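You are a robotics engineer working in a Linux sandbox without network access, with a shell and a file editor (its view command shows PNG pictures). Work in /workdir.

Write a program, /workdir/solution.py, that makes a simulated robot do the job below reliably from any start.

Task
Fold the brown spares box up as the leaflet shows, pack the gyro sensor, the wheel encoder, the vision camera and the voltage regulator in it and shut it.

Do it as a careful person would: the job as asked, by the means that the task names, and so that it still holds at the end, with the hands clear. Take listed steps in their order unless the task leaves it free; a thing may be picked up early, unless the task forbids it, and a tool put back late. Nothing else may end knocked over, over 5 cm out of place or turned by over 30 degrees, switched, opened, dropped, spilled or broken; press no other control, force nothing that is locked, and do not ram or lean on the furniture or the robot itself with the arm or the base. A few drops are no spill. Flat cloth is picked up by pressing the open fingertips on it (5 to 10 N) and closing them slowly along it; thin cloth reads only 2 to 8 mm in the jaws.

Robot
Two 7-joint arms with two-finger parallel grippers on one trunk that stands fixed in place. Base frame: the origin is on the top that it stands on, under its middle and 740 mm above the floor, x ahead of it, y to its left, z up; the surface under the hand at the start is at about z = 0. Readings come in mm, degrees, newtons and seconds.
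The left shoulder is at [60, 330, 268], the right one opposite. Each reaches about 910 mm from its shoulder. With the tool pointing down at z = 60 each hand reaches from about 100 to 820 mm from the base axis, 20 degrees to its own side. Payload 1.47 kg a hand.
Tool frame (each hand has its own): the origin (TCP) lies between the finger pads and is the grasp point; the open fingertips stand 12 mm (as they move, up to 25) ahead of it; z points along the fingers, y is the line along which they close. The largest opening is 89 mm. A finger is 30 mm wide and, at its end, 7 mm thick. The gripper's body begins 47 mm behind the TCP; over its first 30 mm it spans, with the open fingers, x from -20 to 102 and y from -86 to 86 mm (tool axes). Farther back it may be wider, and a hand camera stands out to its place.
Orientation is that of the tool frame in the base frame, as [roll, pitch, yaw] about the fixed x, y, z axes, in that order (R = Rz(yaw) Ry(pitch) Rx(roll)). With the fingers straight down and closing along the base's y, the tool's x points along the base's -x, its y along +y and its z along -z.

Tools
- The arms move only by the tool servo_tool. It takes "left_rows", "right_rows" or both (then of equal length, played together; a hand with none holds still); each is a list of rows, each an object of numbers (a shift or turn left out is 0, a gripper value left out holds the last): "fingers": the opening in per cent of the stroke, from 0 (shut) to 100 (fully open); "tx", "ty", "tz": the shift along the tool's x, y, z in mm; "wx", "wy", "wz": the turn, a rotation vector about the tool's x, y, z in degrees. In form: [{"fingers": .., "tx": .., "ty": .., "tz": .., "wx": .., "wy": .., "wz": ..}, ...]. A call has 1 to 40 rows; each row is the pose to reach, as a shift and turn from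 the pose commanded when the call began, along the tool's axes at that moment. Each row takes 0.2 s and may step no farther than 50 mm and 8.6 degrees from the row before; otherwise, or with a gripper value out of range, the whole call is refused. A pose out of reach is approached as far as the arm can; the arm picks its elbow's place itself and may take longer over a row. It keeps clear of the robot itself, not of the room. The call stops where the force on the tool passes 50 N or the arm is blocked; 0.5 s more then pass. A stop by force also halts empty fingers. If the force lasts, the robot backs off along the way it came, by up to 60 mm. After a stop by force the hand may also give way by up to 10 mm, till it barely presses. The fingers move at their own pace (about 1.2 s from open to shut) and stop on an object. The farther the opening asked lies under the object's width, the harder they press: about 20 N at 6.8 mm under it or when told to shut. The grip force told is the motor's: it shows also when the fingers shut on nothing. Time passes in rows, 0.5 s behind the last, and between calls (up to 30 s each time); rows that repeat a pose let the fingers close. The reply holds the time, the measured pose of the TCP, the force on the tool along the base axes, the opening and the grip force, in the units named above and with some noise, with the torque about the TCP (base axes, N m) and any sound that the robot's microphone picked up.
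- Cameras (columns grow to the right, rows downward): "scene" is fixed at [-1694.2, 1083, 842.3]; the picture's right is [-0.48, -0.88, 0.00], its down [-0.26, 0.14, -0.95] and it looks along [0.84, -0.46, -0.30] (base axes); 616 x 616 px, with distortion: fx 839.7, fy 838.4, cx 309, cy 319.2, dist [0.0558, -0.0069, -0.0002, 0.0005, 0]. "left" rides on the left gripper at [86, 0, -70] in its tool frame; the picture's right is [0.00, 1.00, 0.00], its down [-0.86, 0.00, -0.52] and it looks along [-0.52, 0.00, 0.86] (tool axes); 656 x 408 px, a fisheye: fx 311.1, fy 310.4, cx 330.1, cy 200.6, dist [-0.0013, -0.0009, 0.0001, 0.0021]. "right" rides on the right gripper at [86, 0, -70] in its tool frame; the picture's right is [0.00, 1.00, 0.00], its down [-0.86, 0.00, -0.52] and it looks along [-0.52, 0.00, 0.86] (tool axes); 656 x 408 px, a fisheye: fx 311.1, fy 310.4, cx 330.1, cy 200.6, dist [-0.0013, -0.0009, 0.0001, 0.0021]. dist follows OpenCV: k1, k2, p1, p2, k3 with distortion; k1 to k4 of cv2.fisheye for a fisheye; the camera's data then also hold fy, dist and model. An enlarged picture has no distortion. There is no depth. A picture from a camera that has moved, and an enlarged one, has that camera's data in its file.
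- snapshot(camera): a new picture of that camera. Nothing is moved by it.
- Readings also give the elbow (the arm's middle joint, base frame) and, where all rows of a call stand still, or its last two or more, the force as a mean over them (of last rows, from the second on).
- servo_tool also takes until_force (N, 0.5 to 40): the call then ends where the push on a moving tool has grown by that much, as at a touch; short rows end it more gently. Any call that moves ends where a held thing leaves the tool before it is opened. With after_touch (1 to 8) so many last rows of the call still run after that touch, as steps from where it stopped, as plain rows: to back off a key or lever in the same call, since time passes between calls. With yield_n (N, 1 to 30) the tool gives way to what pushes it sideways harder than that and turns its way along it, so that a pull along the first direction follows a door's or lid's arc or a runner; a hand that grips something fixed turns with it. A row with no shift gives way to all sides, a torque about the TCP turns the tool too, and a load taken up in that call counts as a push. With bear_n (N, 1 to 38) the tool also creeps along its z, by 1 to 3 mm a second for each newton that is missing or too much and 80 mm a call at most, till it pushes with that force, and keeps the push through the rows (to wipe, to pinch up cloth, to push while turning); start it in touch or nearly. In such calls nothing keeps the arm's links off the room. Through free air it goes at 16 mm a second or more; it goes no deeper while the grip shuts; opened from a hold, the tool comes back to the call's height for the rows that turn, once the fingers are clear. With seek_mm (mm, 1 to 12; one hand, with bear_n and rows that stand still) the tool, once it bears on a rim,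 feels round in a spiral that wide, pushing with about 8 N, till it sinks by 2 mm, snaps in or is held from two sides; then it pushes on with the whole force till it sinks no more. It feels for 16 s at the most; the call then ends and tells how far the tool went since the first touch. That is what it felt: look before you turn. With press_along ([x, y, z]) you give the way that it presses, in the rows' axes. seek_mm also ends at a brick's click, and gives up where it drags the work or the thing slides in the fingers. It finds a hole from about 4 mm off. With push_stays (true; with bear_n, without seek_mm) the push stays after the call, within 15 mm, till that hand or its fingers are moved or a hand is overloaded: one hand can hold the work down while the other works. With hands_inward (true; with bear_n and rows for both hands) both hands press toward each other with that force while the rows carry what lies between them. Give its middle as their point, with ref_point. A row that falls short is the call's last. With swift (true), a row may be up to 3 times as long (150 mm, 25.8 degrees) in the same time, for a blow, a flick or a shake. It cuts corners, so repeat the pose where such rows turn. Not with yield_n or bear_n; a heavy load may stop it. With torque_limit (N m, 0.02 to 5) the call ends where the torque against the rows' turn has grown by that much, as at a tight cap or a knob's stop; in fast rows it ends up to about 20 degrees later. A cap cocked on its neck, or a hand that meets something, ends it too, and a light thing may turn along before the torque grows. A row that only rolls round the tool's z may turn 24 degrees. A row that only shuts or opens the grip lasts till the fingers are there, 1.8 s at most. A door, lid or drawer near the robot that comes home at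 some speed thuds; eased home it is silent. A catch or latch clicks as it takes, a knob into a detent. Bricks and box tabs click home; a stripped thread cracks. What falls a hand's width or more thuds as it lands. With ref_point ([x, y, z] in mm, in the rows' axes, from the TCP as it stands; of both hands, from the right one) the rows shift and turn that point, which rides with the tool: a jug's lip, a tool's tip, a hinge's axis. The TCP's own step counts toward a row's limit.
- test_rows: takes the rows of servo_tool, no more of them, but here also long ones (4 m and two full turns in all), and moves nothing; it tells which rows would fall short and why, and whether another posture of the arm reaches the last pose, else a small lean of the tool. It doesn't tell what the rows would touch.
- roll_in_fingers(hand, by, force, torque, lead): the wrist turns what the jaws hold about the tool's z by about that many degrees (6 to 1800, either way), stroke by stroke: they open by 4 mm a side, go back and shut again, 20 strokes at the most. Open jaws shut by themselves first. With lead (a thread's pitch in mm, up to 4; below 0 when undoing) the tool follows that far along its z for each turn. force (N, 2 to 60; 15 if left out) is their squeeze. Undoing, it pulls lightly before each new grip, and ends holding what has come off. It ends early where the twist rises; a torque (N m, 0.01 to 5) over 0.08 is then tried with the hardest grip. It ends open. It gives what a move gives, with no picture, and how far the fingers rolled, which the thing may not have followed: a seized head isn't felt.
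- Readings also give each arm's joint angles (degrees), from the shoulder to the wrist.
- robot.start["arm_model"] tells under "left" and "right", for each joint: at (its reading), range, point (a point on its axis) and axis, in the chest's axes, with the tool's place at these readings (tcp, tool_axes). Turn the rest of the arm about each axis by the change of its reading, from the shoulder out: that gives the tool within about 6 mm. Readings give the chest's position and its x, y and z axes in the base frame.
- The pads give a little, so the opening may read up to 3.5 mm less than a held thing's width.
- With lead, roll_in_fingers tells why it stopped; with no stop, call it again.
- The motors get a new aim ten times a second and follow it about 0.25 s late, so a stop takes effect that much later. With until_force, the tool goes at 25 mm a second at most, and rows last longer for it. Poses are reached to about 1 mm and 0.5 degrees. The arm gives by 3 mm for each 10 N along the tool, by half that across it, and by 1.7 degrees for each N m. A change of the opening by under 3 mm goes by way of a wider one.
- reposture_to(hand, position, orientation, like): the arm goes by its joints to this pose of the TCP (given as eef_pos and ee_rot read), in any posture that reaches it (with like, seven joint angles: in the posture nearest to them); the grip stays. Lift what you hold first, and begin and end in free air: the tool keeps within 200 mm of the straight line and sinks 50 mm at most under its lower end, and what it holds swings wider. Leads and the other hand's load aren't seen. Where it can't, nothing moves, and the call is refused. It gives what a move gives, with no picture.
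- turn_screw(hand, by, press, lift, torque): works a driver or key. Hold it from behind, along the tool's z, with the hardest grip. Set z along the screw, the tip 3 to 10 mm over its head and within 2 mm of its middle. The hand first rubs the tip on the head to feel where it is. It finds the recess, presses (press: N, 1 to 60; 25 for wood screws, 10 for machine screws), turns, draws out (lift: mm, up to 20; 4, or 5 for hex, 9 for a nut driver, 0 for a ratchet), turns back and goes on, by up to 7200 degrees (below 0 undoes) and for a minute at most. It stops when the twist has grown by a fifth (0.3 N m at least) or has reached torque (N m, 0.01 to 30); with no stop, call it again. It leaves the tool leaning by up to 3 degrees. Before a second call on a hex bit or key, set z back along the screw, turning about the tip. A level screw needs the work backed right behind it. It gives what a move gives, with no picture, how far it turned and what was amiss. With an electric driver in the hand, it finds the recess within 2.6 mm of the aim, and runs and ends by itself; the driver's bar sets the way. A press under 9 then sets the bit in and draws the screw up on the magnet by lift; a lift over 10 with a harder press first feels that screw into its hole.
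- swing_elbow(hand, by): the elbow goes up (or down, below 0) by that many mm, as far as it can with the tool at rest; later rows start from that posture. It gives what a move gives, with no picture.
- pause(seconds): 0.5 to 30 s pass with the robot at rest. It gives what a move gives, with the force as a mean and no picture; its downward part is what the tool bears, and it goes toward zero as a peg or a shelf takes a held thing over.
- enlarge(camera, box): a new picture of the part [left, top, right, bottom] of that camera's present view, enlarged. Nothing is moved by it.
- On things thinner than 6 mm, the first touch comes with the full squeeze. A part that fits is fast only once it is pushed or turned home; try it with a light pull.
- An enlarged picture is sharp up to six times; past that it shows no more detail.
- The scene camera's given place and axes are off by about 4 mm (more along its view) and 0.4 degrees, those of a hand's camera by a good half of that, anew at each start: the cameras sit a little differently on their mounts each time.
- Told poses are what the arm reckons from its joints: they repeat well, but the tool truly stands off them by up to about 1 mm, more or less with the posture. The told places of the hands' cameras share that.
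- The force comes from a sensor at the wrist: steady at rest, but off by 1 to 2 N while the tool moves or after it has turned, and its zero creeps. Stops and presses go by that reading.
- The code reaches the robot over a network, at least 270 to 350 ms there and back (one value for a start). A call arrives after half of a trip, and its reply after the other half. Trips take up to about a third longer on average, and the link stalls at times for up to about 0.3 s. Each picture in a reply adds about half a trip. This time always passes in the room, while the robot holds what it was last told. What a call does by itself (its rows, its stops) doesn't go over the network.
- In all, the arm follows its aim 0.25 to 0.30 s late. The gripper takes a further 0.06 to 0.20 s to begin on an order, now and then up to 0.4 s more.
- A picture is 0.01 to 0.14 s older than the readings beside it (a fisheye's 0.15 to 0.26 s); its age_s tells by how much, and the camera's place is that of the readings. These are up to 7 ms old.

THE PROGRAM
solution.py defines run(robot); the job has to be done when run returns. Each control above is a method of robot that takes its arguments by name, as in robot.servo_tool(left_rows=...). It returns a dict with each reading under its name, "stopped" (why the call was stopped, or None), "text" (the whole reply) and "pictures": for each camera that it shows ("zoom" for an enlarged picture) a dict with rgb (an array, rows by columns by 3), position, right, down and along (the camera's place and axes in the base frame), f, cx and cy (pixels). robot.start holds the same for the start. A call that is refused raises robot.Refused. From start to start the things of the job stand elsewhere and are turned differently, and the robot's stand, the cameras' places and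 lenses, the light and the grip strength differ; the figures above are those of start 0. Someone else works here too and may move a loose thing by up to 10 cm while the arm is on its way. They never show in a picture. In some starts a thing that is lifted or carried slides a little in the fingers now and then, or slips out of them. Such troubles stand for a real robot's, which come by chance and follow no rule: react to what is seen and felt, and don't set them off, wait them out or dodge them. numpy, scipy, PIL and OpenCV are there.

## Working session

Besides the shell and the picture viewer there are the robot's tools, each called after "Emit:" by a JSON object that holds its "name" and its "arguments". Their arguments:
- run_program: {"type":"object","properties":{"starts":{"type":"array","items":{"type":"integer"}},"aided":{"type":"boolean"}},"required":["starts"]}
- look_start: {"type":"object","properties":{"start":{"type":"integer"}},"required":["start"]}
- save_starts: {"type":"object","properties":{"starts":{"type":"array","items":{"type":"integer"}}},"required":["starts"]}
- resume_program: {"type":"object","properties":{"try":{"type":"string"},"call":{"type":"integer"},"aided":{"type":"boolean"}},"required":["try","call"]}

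Start 0 reads:
time: 0.0
left_eef_pos: [515.7, 420.4, 266.8]
left_ee_rot: [-179.9, 0.1, -179.9]
left_wrist_force: [0.0, 0.0, 0.0]
left_wrist_torque: [0.0, 0.0, 0.0]
left_gripper_width: 88.9
left_grip_force: 0.0
left_joint angles: [-96.8, -16.0, 78.4, 112.7, 16.6, 71.3, 155.7]
left_elbow: [120.0, 266.0, 553.0]
right_eef_pos: [462.7, -1.9, 346.5]
right_ee_rot: [180.0, 0.0, -180.0]
right_wrist_force: [0.0, 0.0, 0.0]
right_wrist_torque: [0.0, 0.0, 0.0]
right_gripper_width: 88.9
right_grip_force: 0.2
right_joint angles: [26.7, 8.7, 13.9, 87.2, -2.1, 84.3, -139.3]
right_elbow: [139.2, -275.9, 549.9]
chest position: [-0.1, 0.0, 267.9]
chest axes: [[1.0, -0.0002, 0.0], [0.0002, 1.0, 0.0], [0.0, 0.0, 1.0]]
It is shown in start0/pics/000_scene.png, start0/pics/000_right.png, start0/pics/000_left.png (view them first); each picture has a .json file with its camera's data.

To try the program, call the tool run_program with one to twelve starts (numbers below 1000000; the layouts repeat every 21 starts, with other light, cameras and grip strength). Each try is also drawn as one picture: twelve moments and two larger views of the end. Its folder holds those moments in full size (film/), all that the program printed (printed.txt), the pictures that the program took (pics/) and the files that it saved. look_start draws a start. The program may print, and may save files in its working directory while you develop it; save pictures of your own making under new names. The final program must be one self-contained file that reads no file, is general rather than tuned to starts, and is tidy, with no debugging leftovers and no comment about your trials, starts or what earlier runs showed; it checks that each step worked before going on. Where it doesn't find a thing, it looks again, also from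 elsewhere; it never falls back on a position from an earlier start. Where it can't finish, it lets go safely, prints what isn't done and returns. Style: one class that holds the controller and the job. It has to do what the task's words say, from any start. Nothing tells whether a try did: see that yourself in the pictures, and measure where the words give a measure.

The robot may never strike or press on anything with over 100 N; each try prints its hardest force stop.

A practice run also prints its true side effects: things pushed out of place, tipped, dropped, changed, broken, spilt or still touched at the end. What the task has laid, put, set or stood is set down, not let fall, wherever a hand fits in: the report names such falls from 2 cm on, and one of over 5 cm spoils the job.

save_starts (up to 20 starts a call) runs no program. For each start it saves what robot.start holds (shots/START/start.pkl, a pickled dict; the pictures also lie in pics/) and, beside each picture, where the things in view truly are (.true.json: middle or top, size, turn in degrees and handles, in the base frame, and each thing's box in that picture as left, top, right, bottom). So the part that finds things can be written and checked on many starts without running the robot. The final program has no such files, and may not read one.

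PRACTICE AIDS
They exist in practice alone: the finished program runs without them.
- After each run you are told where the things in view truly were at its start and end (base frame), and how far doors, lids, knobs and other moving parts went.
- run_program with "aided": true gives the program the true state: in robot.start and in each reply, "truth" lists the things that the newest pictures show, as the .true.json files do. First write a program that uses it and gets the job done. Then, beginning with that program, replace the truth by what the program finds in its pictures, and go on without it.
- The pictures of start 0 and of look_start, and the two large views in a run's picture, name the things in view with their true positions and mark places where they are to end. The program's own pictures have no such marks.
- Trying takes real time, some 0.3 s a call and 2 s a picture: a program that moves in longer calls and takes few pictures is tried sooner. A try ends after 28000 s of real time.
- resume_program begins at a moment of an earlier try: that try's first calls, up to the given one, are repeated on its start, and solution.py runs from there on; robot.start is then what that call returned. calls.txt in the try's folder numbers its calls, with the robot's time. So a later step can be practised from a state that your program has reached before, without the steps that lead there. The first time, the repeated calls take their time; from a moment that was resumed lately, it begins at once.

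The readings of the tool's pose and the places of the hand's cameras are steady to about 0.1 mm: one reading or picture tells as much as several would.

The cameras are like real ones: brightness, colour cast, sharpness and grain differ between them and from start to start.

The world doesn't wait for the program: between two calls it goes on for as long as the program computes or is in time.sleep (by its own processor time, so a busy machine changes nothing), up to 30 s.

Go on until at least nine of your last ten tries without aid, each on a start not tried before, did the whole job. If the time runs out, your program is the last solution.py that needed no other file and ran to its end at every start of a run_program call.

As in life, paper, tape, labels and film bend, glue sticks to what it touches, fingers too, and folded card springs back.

```bash
cd /workdir && ls -laR . | head -60 && cat start0/pics/*.json; nproc; free -g; python3 -V
```

```text
.:
total 16
drwxr-xr-x  4 agent agent 4096 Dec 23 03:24 .
drwxr-xr-x 22 root  root  4096 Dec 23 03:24 ..
drwxr-xr-x  2 agent agent 4096 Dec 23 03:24 pics
drwxr-xr-x  3 agent agent 4096 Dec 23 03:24 start0

./pics:
total 8
drwxr-xr-x 2 agent agent 4096 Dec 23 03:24 .
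drwxr-xr-x 4 agent agent 4096 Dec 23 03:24 ..

./start0:
total 12
drwxr-xr-x 3 agent agent 4096 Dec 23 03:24 .
drwxr-xr-x 4 agent agent 4096 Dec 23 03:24 ..
drwxr-xr-x 2 agent agent 4096 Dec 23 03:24 pics

./start0/pics:
total 1220
drwxr-xr-x 2 agent agent   4096 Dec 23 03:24 .
drwxr-xr-x 3 agent agent   4096 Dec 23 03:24 ..
-rw-r--r-- 1 agent agent    267 Jan  1  1970 000_left.json
-rw-r--r-- 1 agent agent 302750 Jan  1  1970 000_left.png
-rw-r--r-- 1 agent agent    268 Jan  1  1970 000_right.json
-rw-r--r-- 1 agent agent 363748 Jan  1  1970 000_right.png
-rw-r--r-- 1 agent agent    277 Jan  1  1970 000_scene.json
-rw-r--r-- 1 agent agent 557971 Jan  1  1970 000_scene.png
{"position": [430.5, 420.8, 336.6], "right": [-0.0026, 1.0, -0.0], "down": [0.8556, 0.0022, 0.5176], "along": [0.5176, 0.0013, -0.8556], "f": 311.1, "cx": 330.1, "cy": 200.6, "fy": 310.4, "dist": [-0.0013, -0.0009, 0.0001, 0.0021], "model": "fisheye", "age_s": 0.172}{"position": [376.7, -1.1, 417.3], "right": [-0.0009, 1.0, 0.0009], "down": [0.8563, 0.0002, 0.5165], "along": [0.5165, 0.0012, -0.8563], "f": 311.1, "cx": 330.1, "cy": 200.6, "fy": 310.4, "dist": [-0.0013, -0.0009, 0.0001, 0.0021], "model": "fisheye", "age_s": 0.218}{"position": [-1694.2, 1083.0, 842.3], "right": [-0.4791, -0.8778, 0.0], "down": [-0.2644, 0.1443, -0.9535], "along": [0.837, -0.4568, -0.3012], "f": 839.7, "cx": 309.0, "cy": 319.2, "fy": 838.4, "dist": [0.0558, -0.0069, -0.0002, 0.0005, 0], "model": "radial", "age_s": 0.124}2
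               total        used        free      shared  buff/cache   available
Mem:               3           0           3           0           0           3
Swap:              0           0           0
Python 3.13.15
```

View /workdir/start0/pics/000_scene.png

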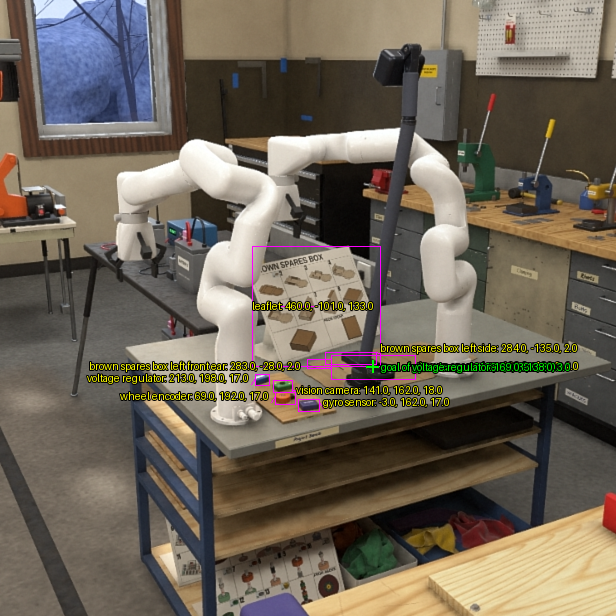

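View /workdir/start0/pics/000_right.png

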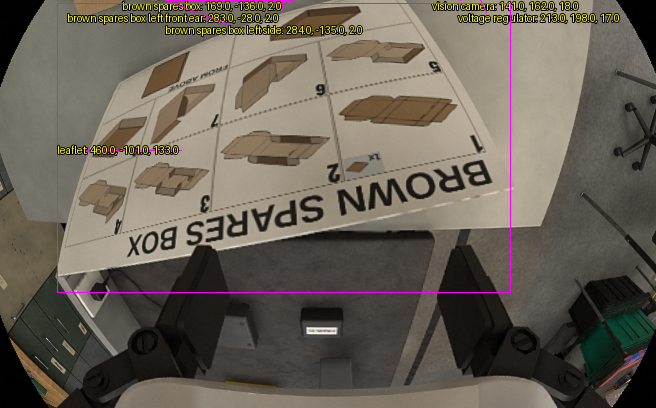

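View /workdir/start0/pics/000_left.png

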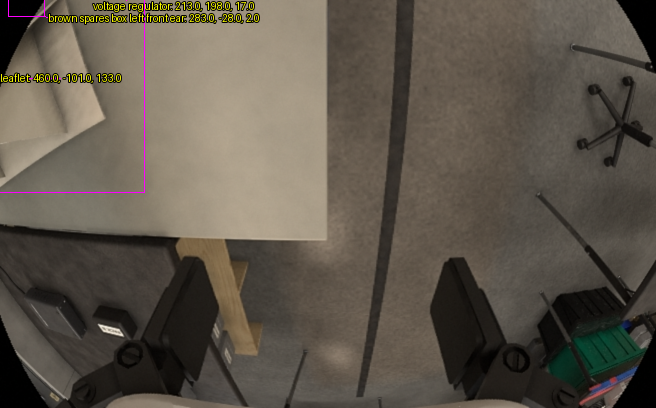

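Emit:
{"name": "save_starts", "arguments": {"starts": [0,1,2,3,4,5,6,7,8,9,10,11,12,13,14,15,16,17,18,19]}}

```text
shots/0: start.pkl, pics/000_scene.true.json, pics/000_right.true.json, pics/000_left.true.json
shots/1: start.pkl, pics/000_scene.true.json, pics/000_right.true.json, pics/000_left.true.json
shots/2: start.pkl, pics/000_scene.true.json, pics/000_right.true.json, pics/000_left.true.json
shots/3: start.pkl, pics/000_scene.true.json, pics/000_right.true.json, pics/000_left.true.json
shots/4: start.pkl, pics/000_scene.true.json, pics/000_right.true.json, pics/000_left.true.json
shots/5: start.pkl, pics/000_scene.true.json, pics/000_right.true.json, pics/000_left.true.json
shots/6: start.pkl, pics/000_scene.true.json, pics/000_right.true.json, pics/000_left.true.json
shots/7: start.pkl, pics/000_scene.true.json, pics/000_right.true.json, pics/000_left.true.json
shots/8: start.pkl, pics/000_scene.true.json, pics/000_right.true.json, pics/000_left.true.json
shots/9: start.pkl, pics/000_scene.true.json, pics/000_right.true.json, pics/000_left.true.json
shots/10: start.pkl, pics/000_scene.true.json, pics/000_right.true.json, pics/000_left.true.json
shots/11: start.pkl, pics/000_scene.true.json, pics/000_right.true.json, pics/000_left.true.json
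shots/12: start.pkl, pics/000_scene.true.json, pics/000_right.true.json, pics/000_left.true.json
shots/13: start.pkl, pics/000_scene.true.json, pics/000_right.true.json, pics/000_left.true.json
shots/14: start.pkl, pics/000_scene.true.json, pics/000_right.true.json, pics/000_left.true.json
shots/15: start.pkl, pics/000_scene.true.json, pics/000_right.true.json, pics/000_left.true.json
shots/16: start.pkl, pics/000_scene.true.json, pics/000_right.true.json, pics/000_left.true.json
shots/17: start.pkl, pics/000_scene.true.json, pics/000_right.true.json, pics/000_left.true.json
shots/18: start.pkl, pics/000_scene.true.json, pics/000_right.true.json, pics/000_left.true.json
shots/19: start.pkl, pics/000_scene.true.json, pics/000_right.true.json, pics/000_left.true.json
```

Emit:
{"name": "save_starts", "arguments": {"starts": [20]}}

```text
shots/20: start.pkl, pics/000_scene.true.json, pics/000_right.true.json, pics/000_left.true.json
```

```bash
cd /workdir && cat shots/0/pics/000_scene.true.json; echo; ls shots/0/pics; python3 -c "
import pickle,pprint
s=pickle.load(open('shots/0/start.pkl','rb'))
for k,v in s.items():
    if k=='pictures':
        for c,p in v.items(): print(c,{a:(b if a!='rgb' else b.shape) for a,b in p.items()})
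    else: print(k,':',v)
"; pip list 2>/dev/null
```

```text
{"time_s": 0.0, "things": [{"name": "brown spares box", "centre": [169.0, -136.0, 2.0], "size": [183.0, 163.0, 3.0], "yaw": -180.0, "tilt": 0, "foot_top_z": [0.0, 3.0], "box": [331, 355, 415, 379]}, {"name": "gyro sensor", "centre": [-3.0, 162.0, 17.0], "size": [44.0, 36.0, 16.0], "yaw": -100.0, "tilt": 0, "foot_top_z": [9.0, 25.0], "box": [298, 399, 319, 411]}, {"name": "brown spares box inside", "top": [169.0, -138.0, 3.0], "size": [156.0, 126.0], "yaw": -180.0}, {"name": "wheel encoder", "centre": [69.0, 192.0, 17.0], "size": [51.0, 40.0, 16.0], "yaw": -93.0, "tilt": 0, "foot_top_z": [9.0, 25.0], "box": [275, 392, 295, 404]}, {"name": "vision camera", "centre": [141.0, 162.0, 18.0], "size": [46.0, 34.0, 17.0], "yaw": -86.0, "tilt": 0, "foot_top_z": [9.0, 26.0], "box": [273, 380, 292, 392]}, {"name": "voltage regulator", "centre": [213.0, 198.0, 17.0], "size": [50.0, 32.0, 16.0], "yaw": -79.0, "tilt": 0, "foot_top_z": [9.0, 25.0], "box": [255, 374, 269, 385]}, {"name": "leaflet", "centre": [460.0, -101.0, 133.0], "size": [420.0, 193.0, 265.0], "yaw": -76.0, "tilt": 0, "foot_top_z": [0.0, 265.0], "box": [252, 246, 380, 366]}, {"name": "brown spares box left front ear", "centre": [283.0, -28.0, 2.0], "handles": [[273.0, -5.0, 2.0]], "moves": "turns", "axis": [1.0, 0.01, 0.0], "pivot": [284.0, -57.0, 2.0], "now": -0.0, "shut_open": [90.0, 0.0], "box": [307, 359, 331, 368]}, {"name": "brown spares box left side", "centre": [284.0, -135.0, 2.0], "moves": "turns", "axis": [0.01, -1.0, 0.0], "pivot": [260.0, -135.0, 2.0], "now": 0.0, "shut_open": [90.0, 0.0], "box": [325, 352, 376, 364]}]}
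000_left.json
000_left.png
000_left.true.json
000_right.json
000_right.png
000_right.true.json
000_scene.json
000_scene.png
000_scene.true.json
stopped : None
text : time: 0.0
left_eef_pos: [515.7, 420.4, 266.8]
left_ee_rot: [-179.9, 0.1, -179.9]
left_wrist_force: [0.0, 0.0, 0.0]
left_wrist_torque: [0.0, 0.0, 0.0]
left_gripper_width: 88.9
left_grip_force: 0.0
left_joint angles: [-96.8, -16.0, 78.4, 112.7, 16.6, 71.3, 155.7]
left_elbow: [120.0, 266.0, 553.0]
right_eef_pos: [462.7, -1.9, 346.5]
right_ee_rot: [180.0, 0.0, -180.0]
right_wrist_force: [0.0, 0.0, 0.0]
right_wrist_torque: [0.0, 0.0, 0.0]
right_gripper_width: 88.9
right_grip_force: 0.2
right_joint angles: [26.7, 8.7, 13.9, 87.2, -2.1, 84.3, -139.3]
right_elbow: [139.2, -275.9, 549.9]
chest position: [-0.1, 0.0, 267.9]
chest axes: [[1.0, -0.0002, 0.0], [0.0002, 1.0, 0.0], [0.0, 0.0, 1.0]]
time : 0.0
left_eef_pos : [515.7, 420.4, 266.8]
left_ee_rot : [-179.9, 0.1, -179.9]
left_wrist_force : [0.0, 0.0, 0.0]
left_wrist_torque : [0.0, 0.0, 0.0]
left_gripper_width : 88.9
left_grip_force : 0.0
left_joint angles : [-96.8, -16.0, 78.4, 112.7, 16.6, 71.3, 155.7]
left_elbow : [120.0, 266.0, 553.0]
right_eef_pos : [462.7, -1.9, 346.5]
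right_ee_rot : [180.0, 0.0, -180.0]
right_wrist_force : [0.0, 0.0, 0.0]
right_wrist_torque : [0.0, 0.0, 0.0]
right_gripper_width : 88.9
right_grip_force : 0.2
right_joint angles : [26.7, 8.7, 13.9, 87.2, -2.1, 84.3, -139.3]
right_elbow : [139.2, -275.9, 549.9]
chest position : [-0.1, 0.0, 267.9]
chest axes : [[1.0, -0.0002, 0.0], [0.0002, 1.0, 0.0], [0.0, 0.0, 1.0]]
scene {'position': array([-1694.2,  1083. ,   842.3]), 'right': array([-0.4791, -0.8778,  0.    ]), 'down': array([-0.2644,  0.1443, -0.9535]), 'along': array([ 0.837 , -0.4568, -0.3012]), 'f': 839.7, 'cx': 309.0, 'cy': 319.2, 'fy': 838.4, 'dist': array([ 0.0558, -0.0069, -0.0002,  0.0005,  0.    ]), 'model': 'radial', 'age_s': 0.124, 'rgb': (616, 616, 3)}
right {'position': array([376.7,  -1.1, 417.3]), 'right': array([-9.e-04,  1.e+00,  9.e-04]), 'down': array([8.563e-01, 2.000e-04, 5.165e-01]), 'along': array([ 0.5165,  0.0012, -0.8563]), 'f': 311.1, 'cx': 330.1, 'cy': 200.6, 'fy': 310.4, 'dist': array([-0.0013, -0.0009,  0.0001,  0.0021]), 'model': 'fisheye', 'age_s': 0.218, 'rgb': (408, 656, 3)}
left {'position': array([430.5, 420.8, 336.6]), 'right': array([-0.0026,  1.    , -0.    ]), 'down': array([0.8556, 0.0022, 0.5176]), 'along': array([ 0.5176,  0.0013, -0.8556]), 'f': 311.1, 'cx': 330.1, 'cy': 200.6, 'fy': 310.4, 'dist': array([-0.0013, -0.0009,  0.0001,  0.0021]), 'model': 'fisheye', 'age_s': 0.172, 'rgb': (408, 656, 3)}
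arm_model : {'left': {'at': [-96.84, -15.98, 78.4, 112.68, 16.63, 71.29, 155.72], 'range': [[-175.0, 175.0], [-116.0, 118.0], [-175.0, 175.0], [-3.0, 181.0], [-175.0, 175.0], [-95.0, 178.0], [-175.0, 175.0]], 'point': [[60.0, 330.0, 0.0], [60.0, 330.0, 0.0], [69.6, 249.9, 281.7], [119.5, 266.1, 284.6], [445.9, 389.4, 245.5], [445.9, 389.4, 245.5], [515.3, 420.7, 148.6]], 'axis': [[0.0, 0.0, -1.0], [-0.9929, -0.1192, 0.0], [-0.0328, 0.2734, -0.9613], [-0.3118, 0.911, 0.2697], [-0.8635, -0.3902, 0.3197], [-0.4123, 0.9111, -0.0015], [-0.0018, 0.0009, 1.0]], 'slides': [False, False, False, False, False, False, False], 'tcp': [515.6, 420.5, -1.2], 'tool_axes': [[-1.0, -0.0012, -0.0018], [-0.0012, 1.0, -0.0009], [0.0018, -0.0009, -1.0]]}, 'right': {'at': [26.74, 8.71, 13.86, 87.2, -2.09, 84.34, -139.33], 'range': [[-175.0, 175.0], [-116.0, 118.0], [-175.0, 175.0], [-3.0, 181.0], [-175.0, 175.0], [-95.0, 178.0], [-175.0, 175.0]], 'point': [[60.0, -330.0, 0.0], [60.0, -330.0, 0.0], [99.6, -310.0, 289.7], [139.0, -276.1, 281.9], [405.2, -51.2, 325.2], [405.2, -51.2, 325.2], [462.8, -1.7, 228.2]], 'axis': [[0.0, 0.0, 1.0], [-0.45, 0.893, 0.0], [0.1353, 0.0682, 0.9885], [-0.6483, 0.7605, 0.0363], [0.7549, 0.6483, -0.0987], [-0.6515, 0.7586, 0.0], [0.0, -0.0001, -1.0]], 'slides': [False, False, False, False, False, False, False], 'tcp': [462.8, -1.7, 78.4], 'tool_axes': [[-1.0, 0.0002, 0.0], [0.0002, 1.0, -0.0001], [0.0, -0.0001, -1.0]]}}
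```

```bash
cd /workdir && python3 -c "
import json,pickle
for i in range(21):
    s=pickle.load(open(f'shots/{i}/start.pkl','rb'))
    print(i,s['left_eef_pos'],s['right_eef_pos'],s['pictures']['scene']['position'], s['chest position'] if 'chest position' in s else '')
    d=json.load(open(f'shots/{i}/pics/000_scene.true.json'))
    for t in d: print('   ',t)
" | cut -c1-260
```

```text
0 [515.7, 420.4, 266.8] [462.7, -1.9, 346.5] [-1694.2  1083.    842.3] [-0.1, 0.0, 267.9]
    time_s
    things
1 [399.3, 314.3, 364.8] [507.9, -1.2, 288.4] [-302.8  402.   847.5] [0.1, -0.1, 267.9]
    time_s
    things
2 [393.2, 506.2, 350.8] [383.8, 76.0, 329.0] [-1140.5   595.3   450.6] [-0.0, 0.2, 268.1]
    time_s
    things
3 [462.1, -24.6, 276.1] [68.4, -730.4, 290.6] [1469.8 1374.8  703.4] [0.0, 0.1, 268.0]
    time_s
    things
4 [402.2, 506.2, 298.2] [534.0, 2.4, 268.1] [ -82.1   73.6 1158. ] [-0.1, -0.1, 268.1]
    time_s
    things
5 [376.6, 378.6, 316.3] [389.3, -44.6, 303.0] [-606.1  493.6  542.4] [0.0, -0.3, 268.1]
    time_s
    things
6 [389.4, -38.5, 280.7] [68.2, -730.4, 304.6] [546.  504.1 513.4] [-0.1, 0.1, 268.0]
    time_s
    things
7 [450.1, 359.1, 270.0] [447.7, -116.2, 260.7] [-426.3  600.7  575.4] [-0.1, -0.1, 267.9]
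    time_s
    things
8 [455.5, -82.8, 284.6] [69.5, -730.2, 316.5] [972.4 607.6 587.6] [-0.0, 0.1, 268.0]
    time_s
    things
9 [385.1, 375.1, 319.6] [462.2, -23.8, 360.7] [-624.4  921.8  652.4] [-0.0, -0.0, 268.1]
    time_s
    things
10 [476.6, 440.1, 323.2] [384.9, -72.1, 346.8] [-542.4  696.6  455.1] [0.0, 0.0, 267.9]
    time_s
    things
11 [388.5, -49.1, 323.4] [68.4, -730.2, 263.0] [840.2 255.6 472. ] [-0.1, 0.0, 268.1]
    time_s
    things
12 [378.4, 266.8, 299.8] [387.2, -58.6, 287.1] [-438.3  546.8  558.3] [0.1, -0.0, 268.2]
    time_s
    things
13 [404.2, 489.8, 318.7] [389.2, 42.4, 336.5] [-301.4  180.4 1151.2] [-0.1, -0.1, 268.0]
    time_s
    things
14 [339.2, 387.3, 345.9] [389.8, 30.3, 361.2] [-621.4  546.8  536.2] [0.0, -0.1, 267.9]
    time_s
    things
15 [445.8, 355.3, 258.7] [453.0, -91.9, 278.6] [ -22.8  134.  1128.5] [0.1, -0.1, 268.0]
    time_s
    things
16 [386.3, 386.8, 358.3] [463.0, 1.2, 276.0] [   47.7 -1007.    332.2] [0.1, 0.1, 268.3]
    time_s
    things
17 [493.2, 426.5, 274.1] [388.1, -46.5, 283.8] [-123.6  -99.7 1171. ] [0.1, -0.0, 268.1]
    time_s
    things
18 [352.5, 502.2, 364.9] [460.9, 34.3, 266.5] [ -715.1 -1420.9   847.4] [-0.1, 0.2, 267.9]
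    time_s
    things
19 [444.0, 325.5, 270.8] [462.7, 1.5, 364.1] [-510.6  519.8  562.9] [-0.1, 0.1, 267.9]
    time_s
    things
20 [403.9, 349.2, 257.6] [386.7, -60.6, 278.1] [-100.3    5.6  783.9] [0.0, -0.1, 268.1]
    time_s
    things
```

```bash
cd /workdir && python3 -c "
import json,pickle
for i in range(21):
    print('---',i)
    seen={}
    for c in ['scene','left','right']:
        d=json.load(open(f'shots/{i}/pics/000_{c}.true.json'))
        for t in d['things']: seen[t['name']]=t
    for t in seen.values():
        t=dict(t);t.pop('box');n=t.pop('name').replace('brown spares box','B')
        print('   ',n,' '.join(f'{k[:3]}={v}' for k,v in t.items() if k not in('tilt','moves','now')).replace('.0',''))
"
python3 -c "
from PIL import Image
W=Image.new('RGB',(616*3,616*2))
for k in range(4):
  W=Image.new('RGB',(616*3,616*2))
  for j in range(6):
    i=k*6+j
    if i>20: break
    im=Image.open(f'shots/{i}/pics/000_scene.png'); print(i,im.size)
    W.paste(im,((j%3)*616,(j//3)*616))
  W.save(f'/tmp/m{k}.png')
"
```

```text
--- 0
    B cen=[169, -136, 2] siz=[183, 163, 3] yaw=-180 foo=[0, 3]
0 (616, 616)
1 (616, 616)
2 (616, 616)
3 (616, 616)
4 (616, 616)
5 (616, 616)
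6 (616, 616)
7 (616, 616)
8 (616, 616)
9 (616, 616)
10 (616, 616)
11 (616, 616)
12 (616, 616)
13 (616, 616)
14 (616, 616)
15 (616, 616)
16 (616, 616)
17 (616, 616)
18 (616, 616)
19 (616, 616)
20 (616, 616)Traceback (most recent call last):
  File "<string>", line 10, in <module>
    t=dict(t);t.pop('box');n=t.pop('name').replace('brown spares box','B')
              ~~~~~^^^^^^^
KeyError: 'box'
```

View /tmp/m0.png

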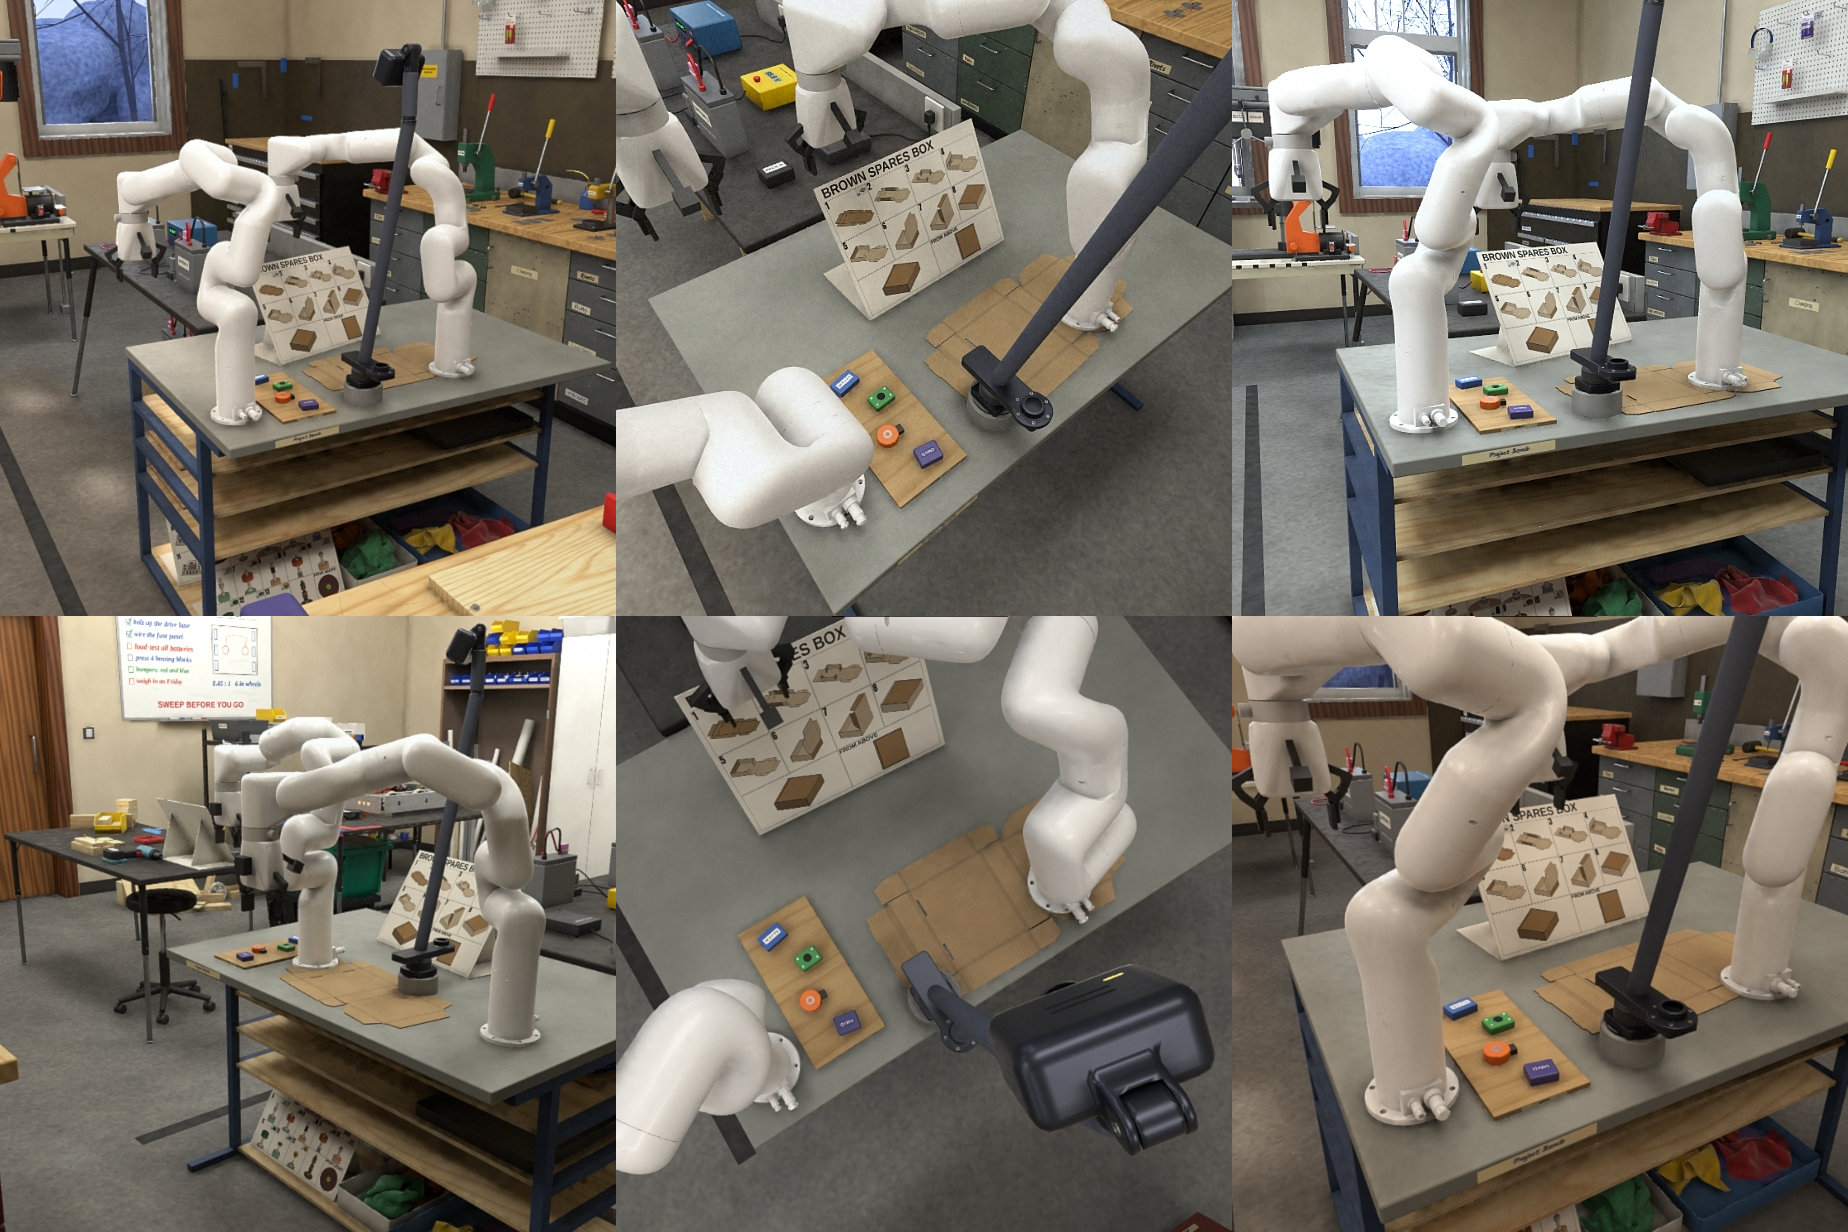

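```bash
cd /workdir && python3 -c "
import json,pickle
for i in range(21):
    print('---',i)
    seen={}
    for c in ['scene','left','right']:
        d=json.load(open(f'shots/{i}/pics/000_{c}.true.json'))
        for t in d['things']: seen[t['name']]=t
    for t in seen.values():
        t=dict(t);t.pop('box',0);n=t.pop('name').replace('brown spares box','B')
        if n=='B inside': continue
        if n[0]=='B' and i not in(0,3,4,13) and n!='B': continue
        print('   ',n[:22],' '.join(f'{k[:3]}={v}' for k,v in t.items() if k not in('tilt','moves','now','foot_top_z')).replace('.0,',',').replace('.0]',']').replace(', ',','))
"

```

```text
--- 0
    B cen=[169,-136,2] siz=[183,163,3] yaw=-180.0
    gyro sensor cen=[-3,162,17] siz=[44,36,16] yaw=-100.0
    wheel encoder cen=[69,192,17] siz=[51,40,16] yaw=-93.0
    vision camera cen=[141,162,18] siz=[46,34,17] yaw=-86.0
    voltage regulator cen=[213,198,17] siz=[50,32,16] yaw=-79.0
    leaflet cen=[460,-101,133] siz=[420,193,265] yaw=-76.0
    B left front ear cen=[283,-28,2] han=[[273,-5,2]] axi=[1,0.01,0] piv=[284,-57,2] shu=[90,0]
    B left side cen=[284,-135,2] axi=[0.01,-1,0] piv=[260,-135,2] shu=[90,0]
--- 1
    B cen=[94,-148,2] siz=[183,163,3] yaw=-176.0
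    gyro sensor cen=[-3,162,17] siz=[44,36,16] yaw=-100.0
    wheel encoder cen=[69,193,17] siz=[51,40,16] yaw=-93.0
    vision camera cen=[141,162,18] siz=[46,34,17] yaw=-86.0
    voltage regulator cen=[213,198,17] siz=[50,32,16] yaw=-79.0
    leaflet cen=[426,-144,133] siz=[420,193,265] yaw=-88.0
--- 2
    B cen=[84,-167,2] siz=[183,163,3] yaw=-176.0
    gyro sensor cen=[-3,162,17] siz=[44,36,16] yaw=-100.0
    wheel encoder cen=[69,193,17] siz=[51,40,16] yaw=-93.0
    vision camera cen=[141,162,18] siz=[46,34,17] yaw=-86.0
    voltage regulator cen=[213,198,17] siz=[50,32,16] yaw=-79.0
    leaflet cen=[494,-123,133] siz=[420,193,265] yaw=-72.0
    spares board cen=[105,180,5] siz=[150,300,9] yaw=-90.0
--- 3
    B cen=[96,-153,2] siz=[183,163,3] yaw=-9.0
    gyro sensor cen=[203,-462,17] siz=[44,36,16] yaw=80.0
    wheel encoder cen=[131,-492,17] siz=[51,40,16] yaw=87.0
    vision camera cen=[59,-462,18] siz=[46,34,17] yaw=94.0
    voltage regulator cen=[-13,-498,17] siz=[50,32,16] yaw=101.0
    B right lid wing cen=[232,37,2] han=[[246,45,2]] axi=[-0.15,-0.99,0] piv=[214,37,2] shu=[90,0]
    B right back ear cen=[226,-67,2] han=[[225,-47,2]] axi=[0.99,-0.15,0] piv=[223,-93,2] shu=[90,0]
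    spares board cen=[95,-480,5] siz=[150,300,9] yaw=90.0
    B right side cen=[210,-171,2] axi=[-0.15,-0.99,0] piv=[187,-167,2] shu=[90,0]
    B lid cen=[128,50,2] axi=[0.99,-0.15,0] piv=[116,-26,2] shu=[90,0]
    B back wall cen=[112,-49,2] axi=[0.99,-0.15,0] piv=[109,-72,2] shu=[90,0]
--- 4
    B cen=[109,-148,2] siz=[183,163,3] yaw=178.0
    gyro sensor cen=[47,162,17] siz=[44,36,16] yaw=-100.0
    wheel encoder cen=[119,192,17] siz=[51,40,16] yaw=-93.0
    vision camera cen=[191,162,18] siz=[46,34,17] yaw=-86.0
    voltage regulator cen=[263,198,17] siz=[50,32,16] yaw=-79.0
    leaflet cen=[540,-98,133] siz=[420,193,265] yaw=-94.0
    B left front ear cen=[227,-44,2] han=[[218,-21,2]] axi=[1,-0.03,0] piv=[227,-73,2] shu=[90,0]
    B left side cen=[224,-151,2] axi=[-0.03,-1,0] piv=[200,-151,2] shu=[90,0]
--- 5
    B cen=[163,-140,2] siz=[183,163,3] yaw=-175.0
    gyro sensor cen=[-3,162,17] siz=[44,36,16] yaw=-100.0
    wheel encoder cen=[69,192,17] siz=[51,40,16] yaw=-93.0
    vision camera cen=[141,162,18] siz=[46,34,17] yaw=-86.0
    voltage regulator cen=[213,198,17] siz=[50,32,16] yaw=-79.0
    leaflet cen=[485,-147,133] siz=[420,193,265] yaw=-83.0
--- 6
    B cen=[168,-157,2] siz=[183,163,3] yaw=-3.0
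    gyro sensor cen=[203,-462,17] siz=[44,36,16] yaw=80.0
    wheel encoder cen=[131,-492,17] siz=[51,40,16] yaw=87.0
    vision camera cen=[59,-462,18] siz=[46,34,17] yaw=94.0
    voltage regulator cen=[-13,-498,17] siz=[50,32,16] yaw=101.0
    spares board cen=[95,-480,5] siz=[150,300,9] yaw=90.0
--- 7
    B cen=[207,-137,2] siz=[183,163,3] yaw=179.0
    gyro sensor cen=[47,162,17] siz=[44,36,16] yaw=-100.0
    wheel encoder cen=[119,192,17] siz=[51,40,16] yaw=-93.0
    vision camera cen=[191,162,18] siz=[46,34,17] yaw=-86.0
    voltage regulator cen=[263,198,17] siz=[50,32,16] yaw=-79.0
    leaflet cen=[491,-182,133] siz=[420,193,265] yaw=-91.0
--- 8
    B cen=[173,-165,2] siz=[183,163,3] yaw=2.0
    gyro sensor cen=[203,-462,17] siz=[44,36,16] yaw=80.0
    wheel encoder cen=[131,-492,17] siz=[51,40,16] yaw=87.0
    vision camera cen=[59,-462,18] siz=[46,34,17] yaw=94.0
    voltage regulator cen=[-13,-498,17] siz=[50,32,16] yaw=101.0
    spares board cen=[95,-480,5] siz=[150,300,9] yaw=90.0
--- 9
    B cen=[41,-158,2] siz=[183,163,3] yaw=177.0
    gyro sensor cen=[-3,162,17] siz=[44,36,16] yaw=-100.0
    wheel encoder cen=[69,193,17] siz=[51,40,16] yaw=-93.0
    vision camera cen=[141,162,18] siz=[46,34,17] yaw=-86.0
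    voltage regulator cen=[213,198,17] siz=[50,32,16] yaw=-79.0
    leaflet cen=[438,-204,133] siz=[420,193,265] yaw=-86.0
--- 10
    B cen=[152,-159,2] siz=[183,163,3] yaw=178.0
    gyro sensor cen=[-3,162,17] siz=[44,36,16] yaw=-100.0
    wheel encoder cen=[69,192,17] siz=[51,40,16] yaw=-93.0
    vision camera cen=[141,162,18] siz=[46,34,17] yaw=-86.0
    voltage regulator cen=[213,198,17] siz=[50,32,16] yaw=-79.0
    leaflet cen=[441,-105,133] siz=[420,193,265] yaw=-88.0
--- 11
    B cen=[114,-157,2] siz=[183,163,3] yaw=6.0
    gyro sensor cen=[203,-462,17] siz=[44,36,16] yaw=80.0
    wheel encoder cen=[131,-493,17] siz=[51,40,16] yaw=87.0
    vision camera cen=[59,-462,18] siz=[46,34,17] yaw=94.0
    voltage regulator cen=[-13,-498,17] siz=[50,32,16] yaw=101.0
    spares board cen=[95,-480,5] siz=[150,300,9] yaw=90.0
--- 12
    B cen=[110,-162,2] siz=[183,163,3] yaw=179.0
    gyro sensor cen=[-3,162,17] siz=[44,36,16] yaw=-100.0
    wheel encoder cen=[69,193,17] siz=[51,40,16] yaw=-93.0
    vision camera cen=[141,162,18] siz=[46,34,17] yaw=-86.0
    voltage regulator cen=[213,198,17] siz=[50,32,16] yaw=-79.0
    leaflet cen=[457,-195,133] siz=[420,193,265] yaw=-86.0
    spares board cen=[105,180,5] siz=[150,300,9] yaw=-90.0
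--- 13
    B cen=[52,-155,2] siz=[183,163,3] yaw=-173.0
    gyro sensor cen=[-3,162,17] siz=[44,36,16] yaw=-100.0
    wheel encoder cen=[69,192,17] siz=[51,40,16] yaw=-93.0
    vision camera cen=[141,162,18] siz=[46,34,17] yaw=-86.0
    voltage regulator cen=[213,198,17] siz=[50,32,16] yaw=-79.0
    leaflet cen=[458,-80,133] siz=[420,193,265] yaw=-83.0
    B left front ear cen=[154,-35,2] han=[[142,-13,2]] axi=[0.99,0.12,0] piv=[158,-64,2] shu=[90,0]
    B left side cen=[166,-141,2] axi=[0.12,-0.99,0] piv=[143,-144,2] shu=[90,0]
--- 14
    B cen=[78,-153,2] siz=[183,163,3] yaw=-171.0
    gyro sensor cen=[-3,162,17] siz=[44,36,16] yaw=-100.0
    wheel encoder cen=[69,192,17] siz=[51,40,16] yaw=-93.0
    vision camera cen=[141,162,18] siz=[46,34,17] yaw=-86.0
    voltage regulator cen=[213,198,17] siz=[50,32,16] yaw=-79.0
    leaflet cen=[478,-93,133] siz=[420,193,265] yaw=-81.0
--- 15
    B cen=[133,-161,2] siz=[183,163,3] yaw=-179.0
    gyro sensor cen=[-3,162,17] siz=[44,36,16] yaw=-100.0
    wheel encoder cen=[69,192,17] siz=[51,40,16] yaw=-93.0
    vision camera cen=[141,162,18] siz=[46,34,17] yaw=-86.0
    voltage regulator cen=[213,198,17] siz=[50,32,16] yaw=-79.0
    leaflet cen=[487,-117,133] siz=[420,193,265] yaw=-99.0
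--- 16
    B cen=[165,-144,2] siz=[183,163,3] yaw=-167.0
    gyro sensor cen=[47,162,17] siz=[44,36,16] yaw=-100.0
    wheel encoder cen=[119,192,17] siz=[51,40,16] yaw=-93.0
    vision camera cen=[191,162,18] siz=[46,34,17] yaw=-86.0
    voltage regulator cen=[263,198,17] siz=[50,32,16] yaw=-79.0
    leaflet cen=[527,-124,133] siz=[420,193,265] yaw=-82.0
    spares board cen=[155,180,5] siz=[150,300,9] yaw=-90.0
--- 17
    B cen=[126,-167,2] siz=[183,163,3] yaw=178.0
    gyro sensor cen=[-3,162,17] siz=[44,36,16] yaw=-100.0
    wheel encoder cen=[69,192,17] siz=[51,40,16] yaw=-93.0
    vision camera cen=[141,162,18] siz=[46,34,17] yaw=-86.0
    voltage regulator cen=[213,198,17] siz=[50,32,16] yaw=-79.0
    leaflet cen=[453,-88,133] siz=[420,193,265] yaw=-96.0
--- 18
    B cen=[163,-158,2] siz=[183,163,3] yaw=179.0
    gyro sensor cen=[-3,162,17] siz=[44,36,16] yaw=-100.0
    wheel encoder cen=[69,192,17] siz=[51,40,16] yaw=-93.0
    vision camera cen=[141,162,18] siz=[46,34,17] yaw=-86.0
    voltage regulator cen=[213,198,17] siz=[50,32,16] yaw=-79.0
    leaflet cen=[453,-194,133] siz=[420,193,265] yaw=-91.0
--- 19
    B cen=[137,-151,2] siz=[183,163,3] yaw=-171.0
    gyro sensor cen=[-3,162,17] siz=[44,36,16] yaw=-100.0
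    wheel encoder cen=[69,192,17] siz=[51,40,16] yaw=-93.0
    vision camera cen=[141,162,18] siz=[46,34,17] yaw=-86.0
    voltage regulator cen=[213,198,17] siz=[50,32,16] yaw=-79.0
    leaflet cen=[471,-118,133] siz=[420,193,265] yaw=-88.0
--- 20
    B cen=[112,-167,2] siz=[183,163,3] yaw=-178.0
    gyro sensor cen=[-3,162,17] siz=[44,36,16] yaw=-100.0
    wheel encoder cen=[69,192,17] siz=[51,40,16] yaw=-93.0
    vision camera cen=[141,162,18] siz=[46,34,17] yaw=-86.0
    voltage regulator cen=[213,198,17] siz=[50,32,16] yaw=-79.0
    leaflet cen=[451,-182,133] siz=[420,193,265] yaw=-95.0
    spares board cen=[105,180,5] siz=[150,300,9] yaw=-90.0
```

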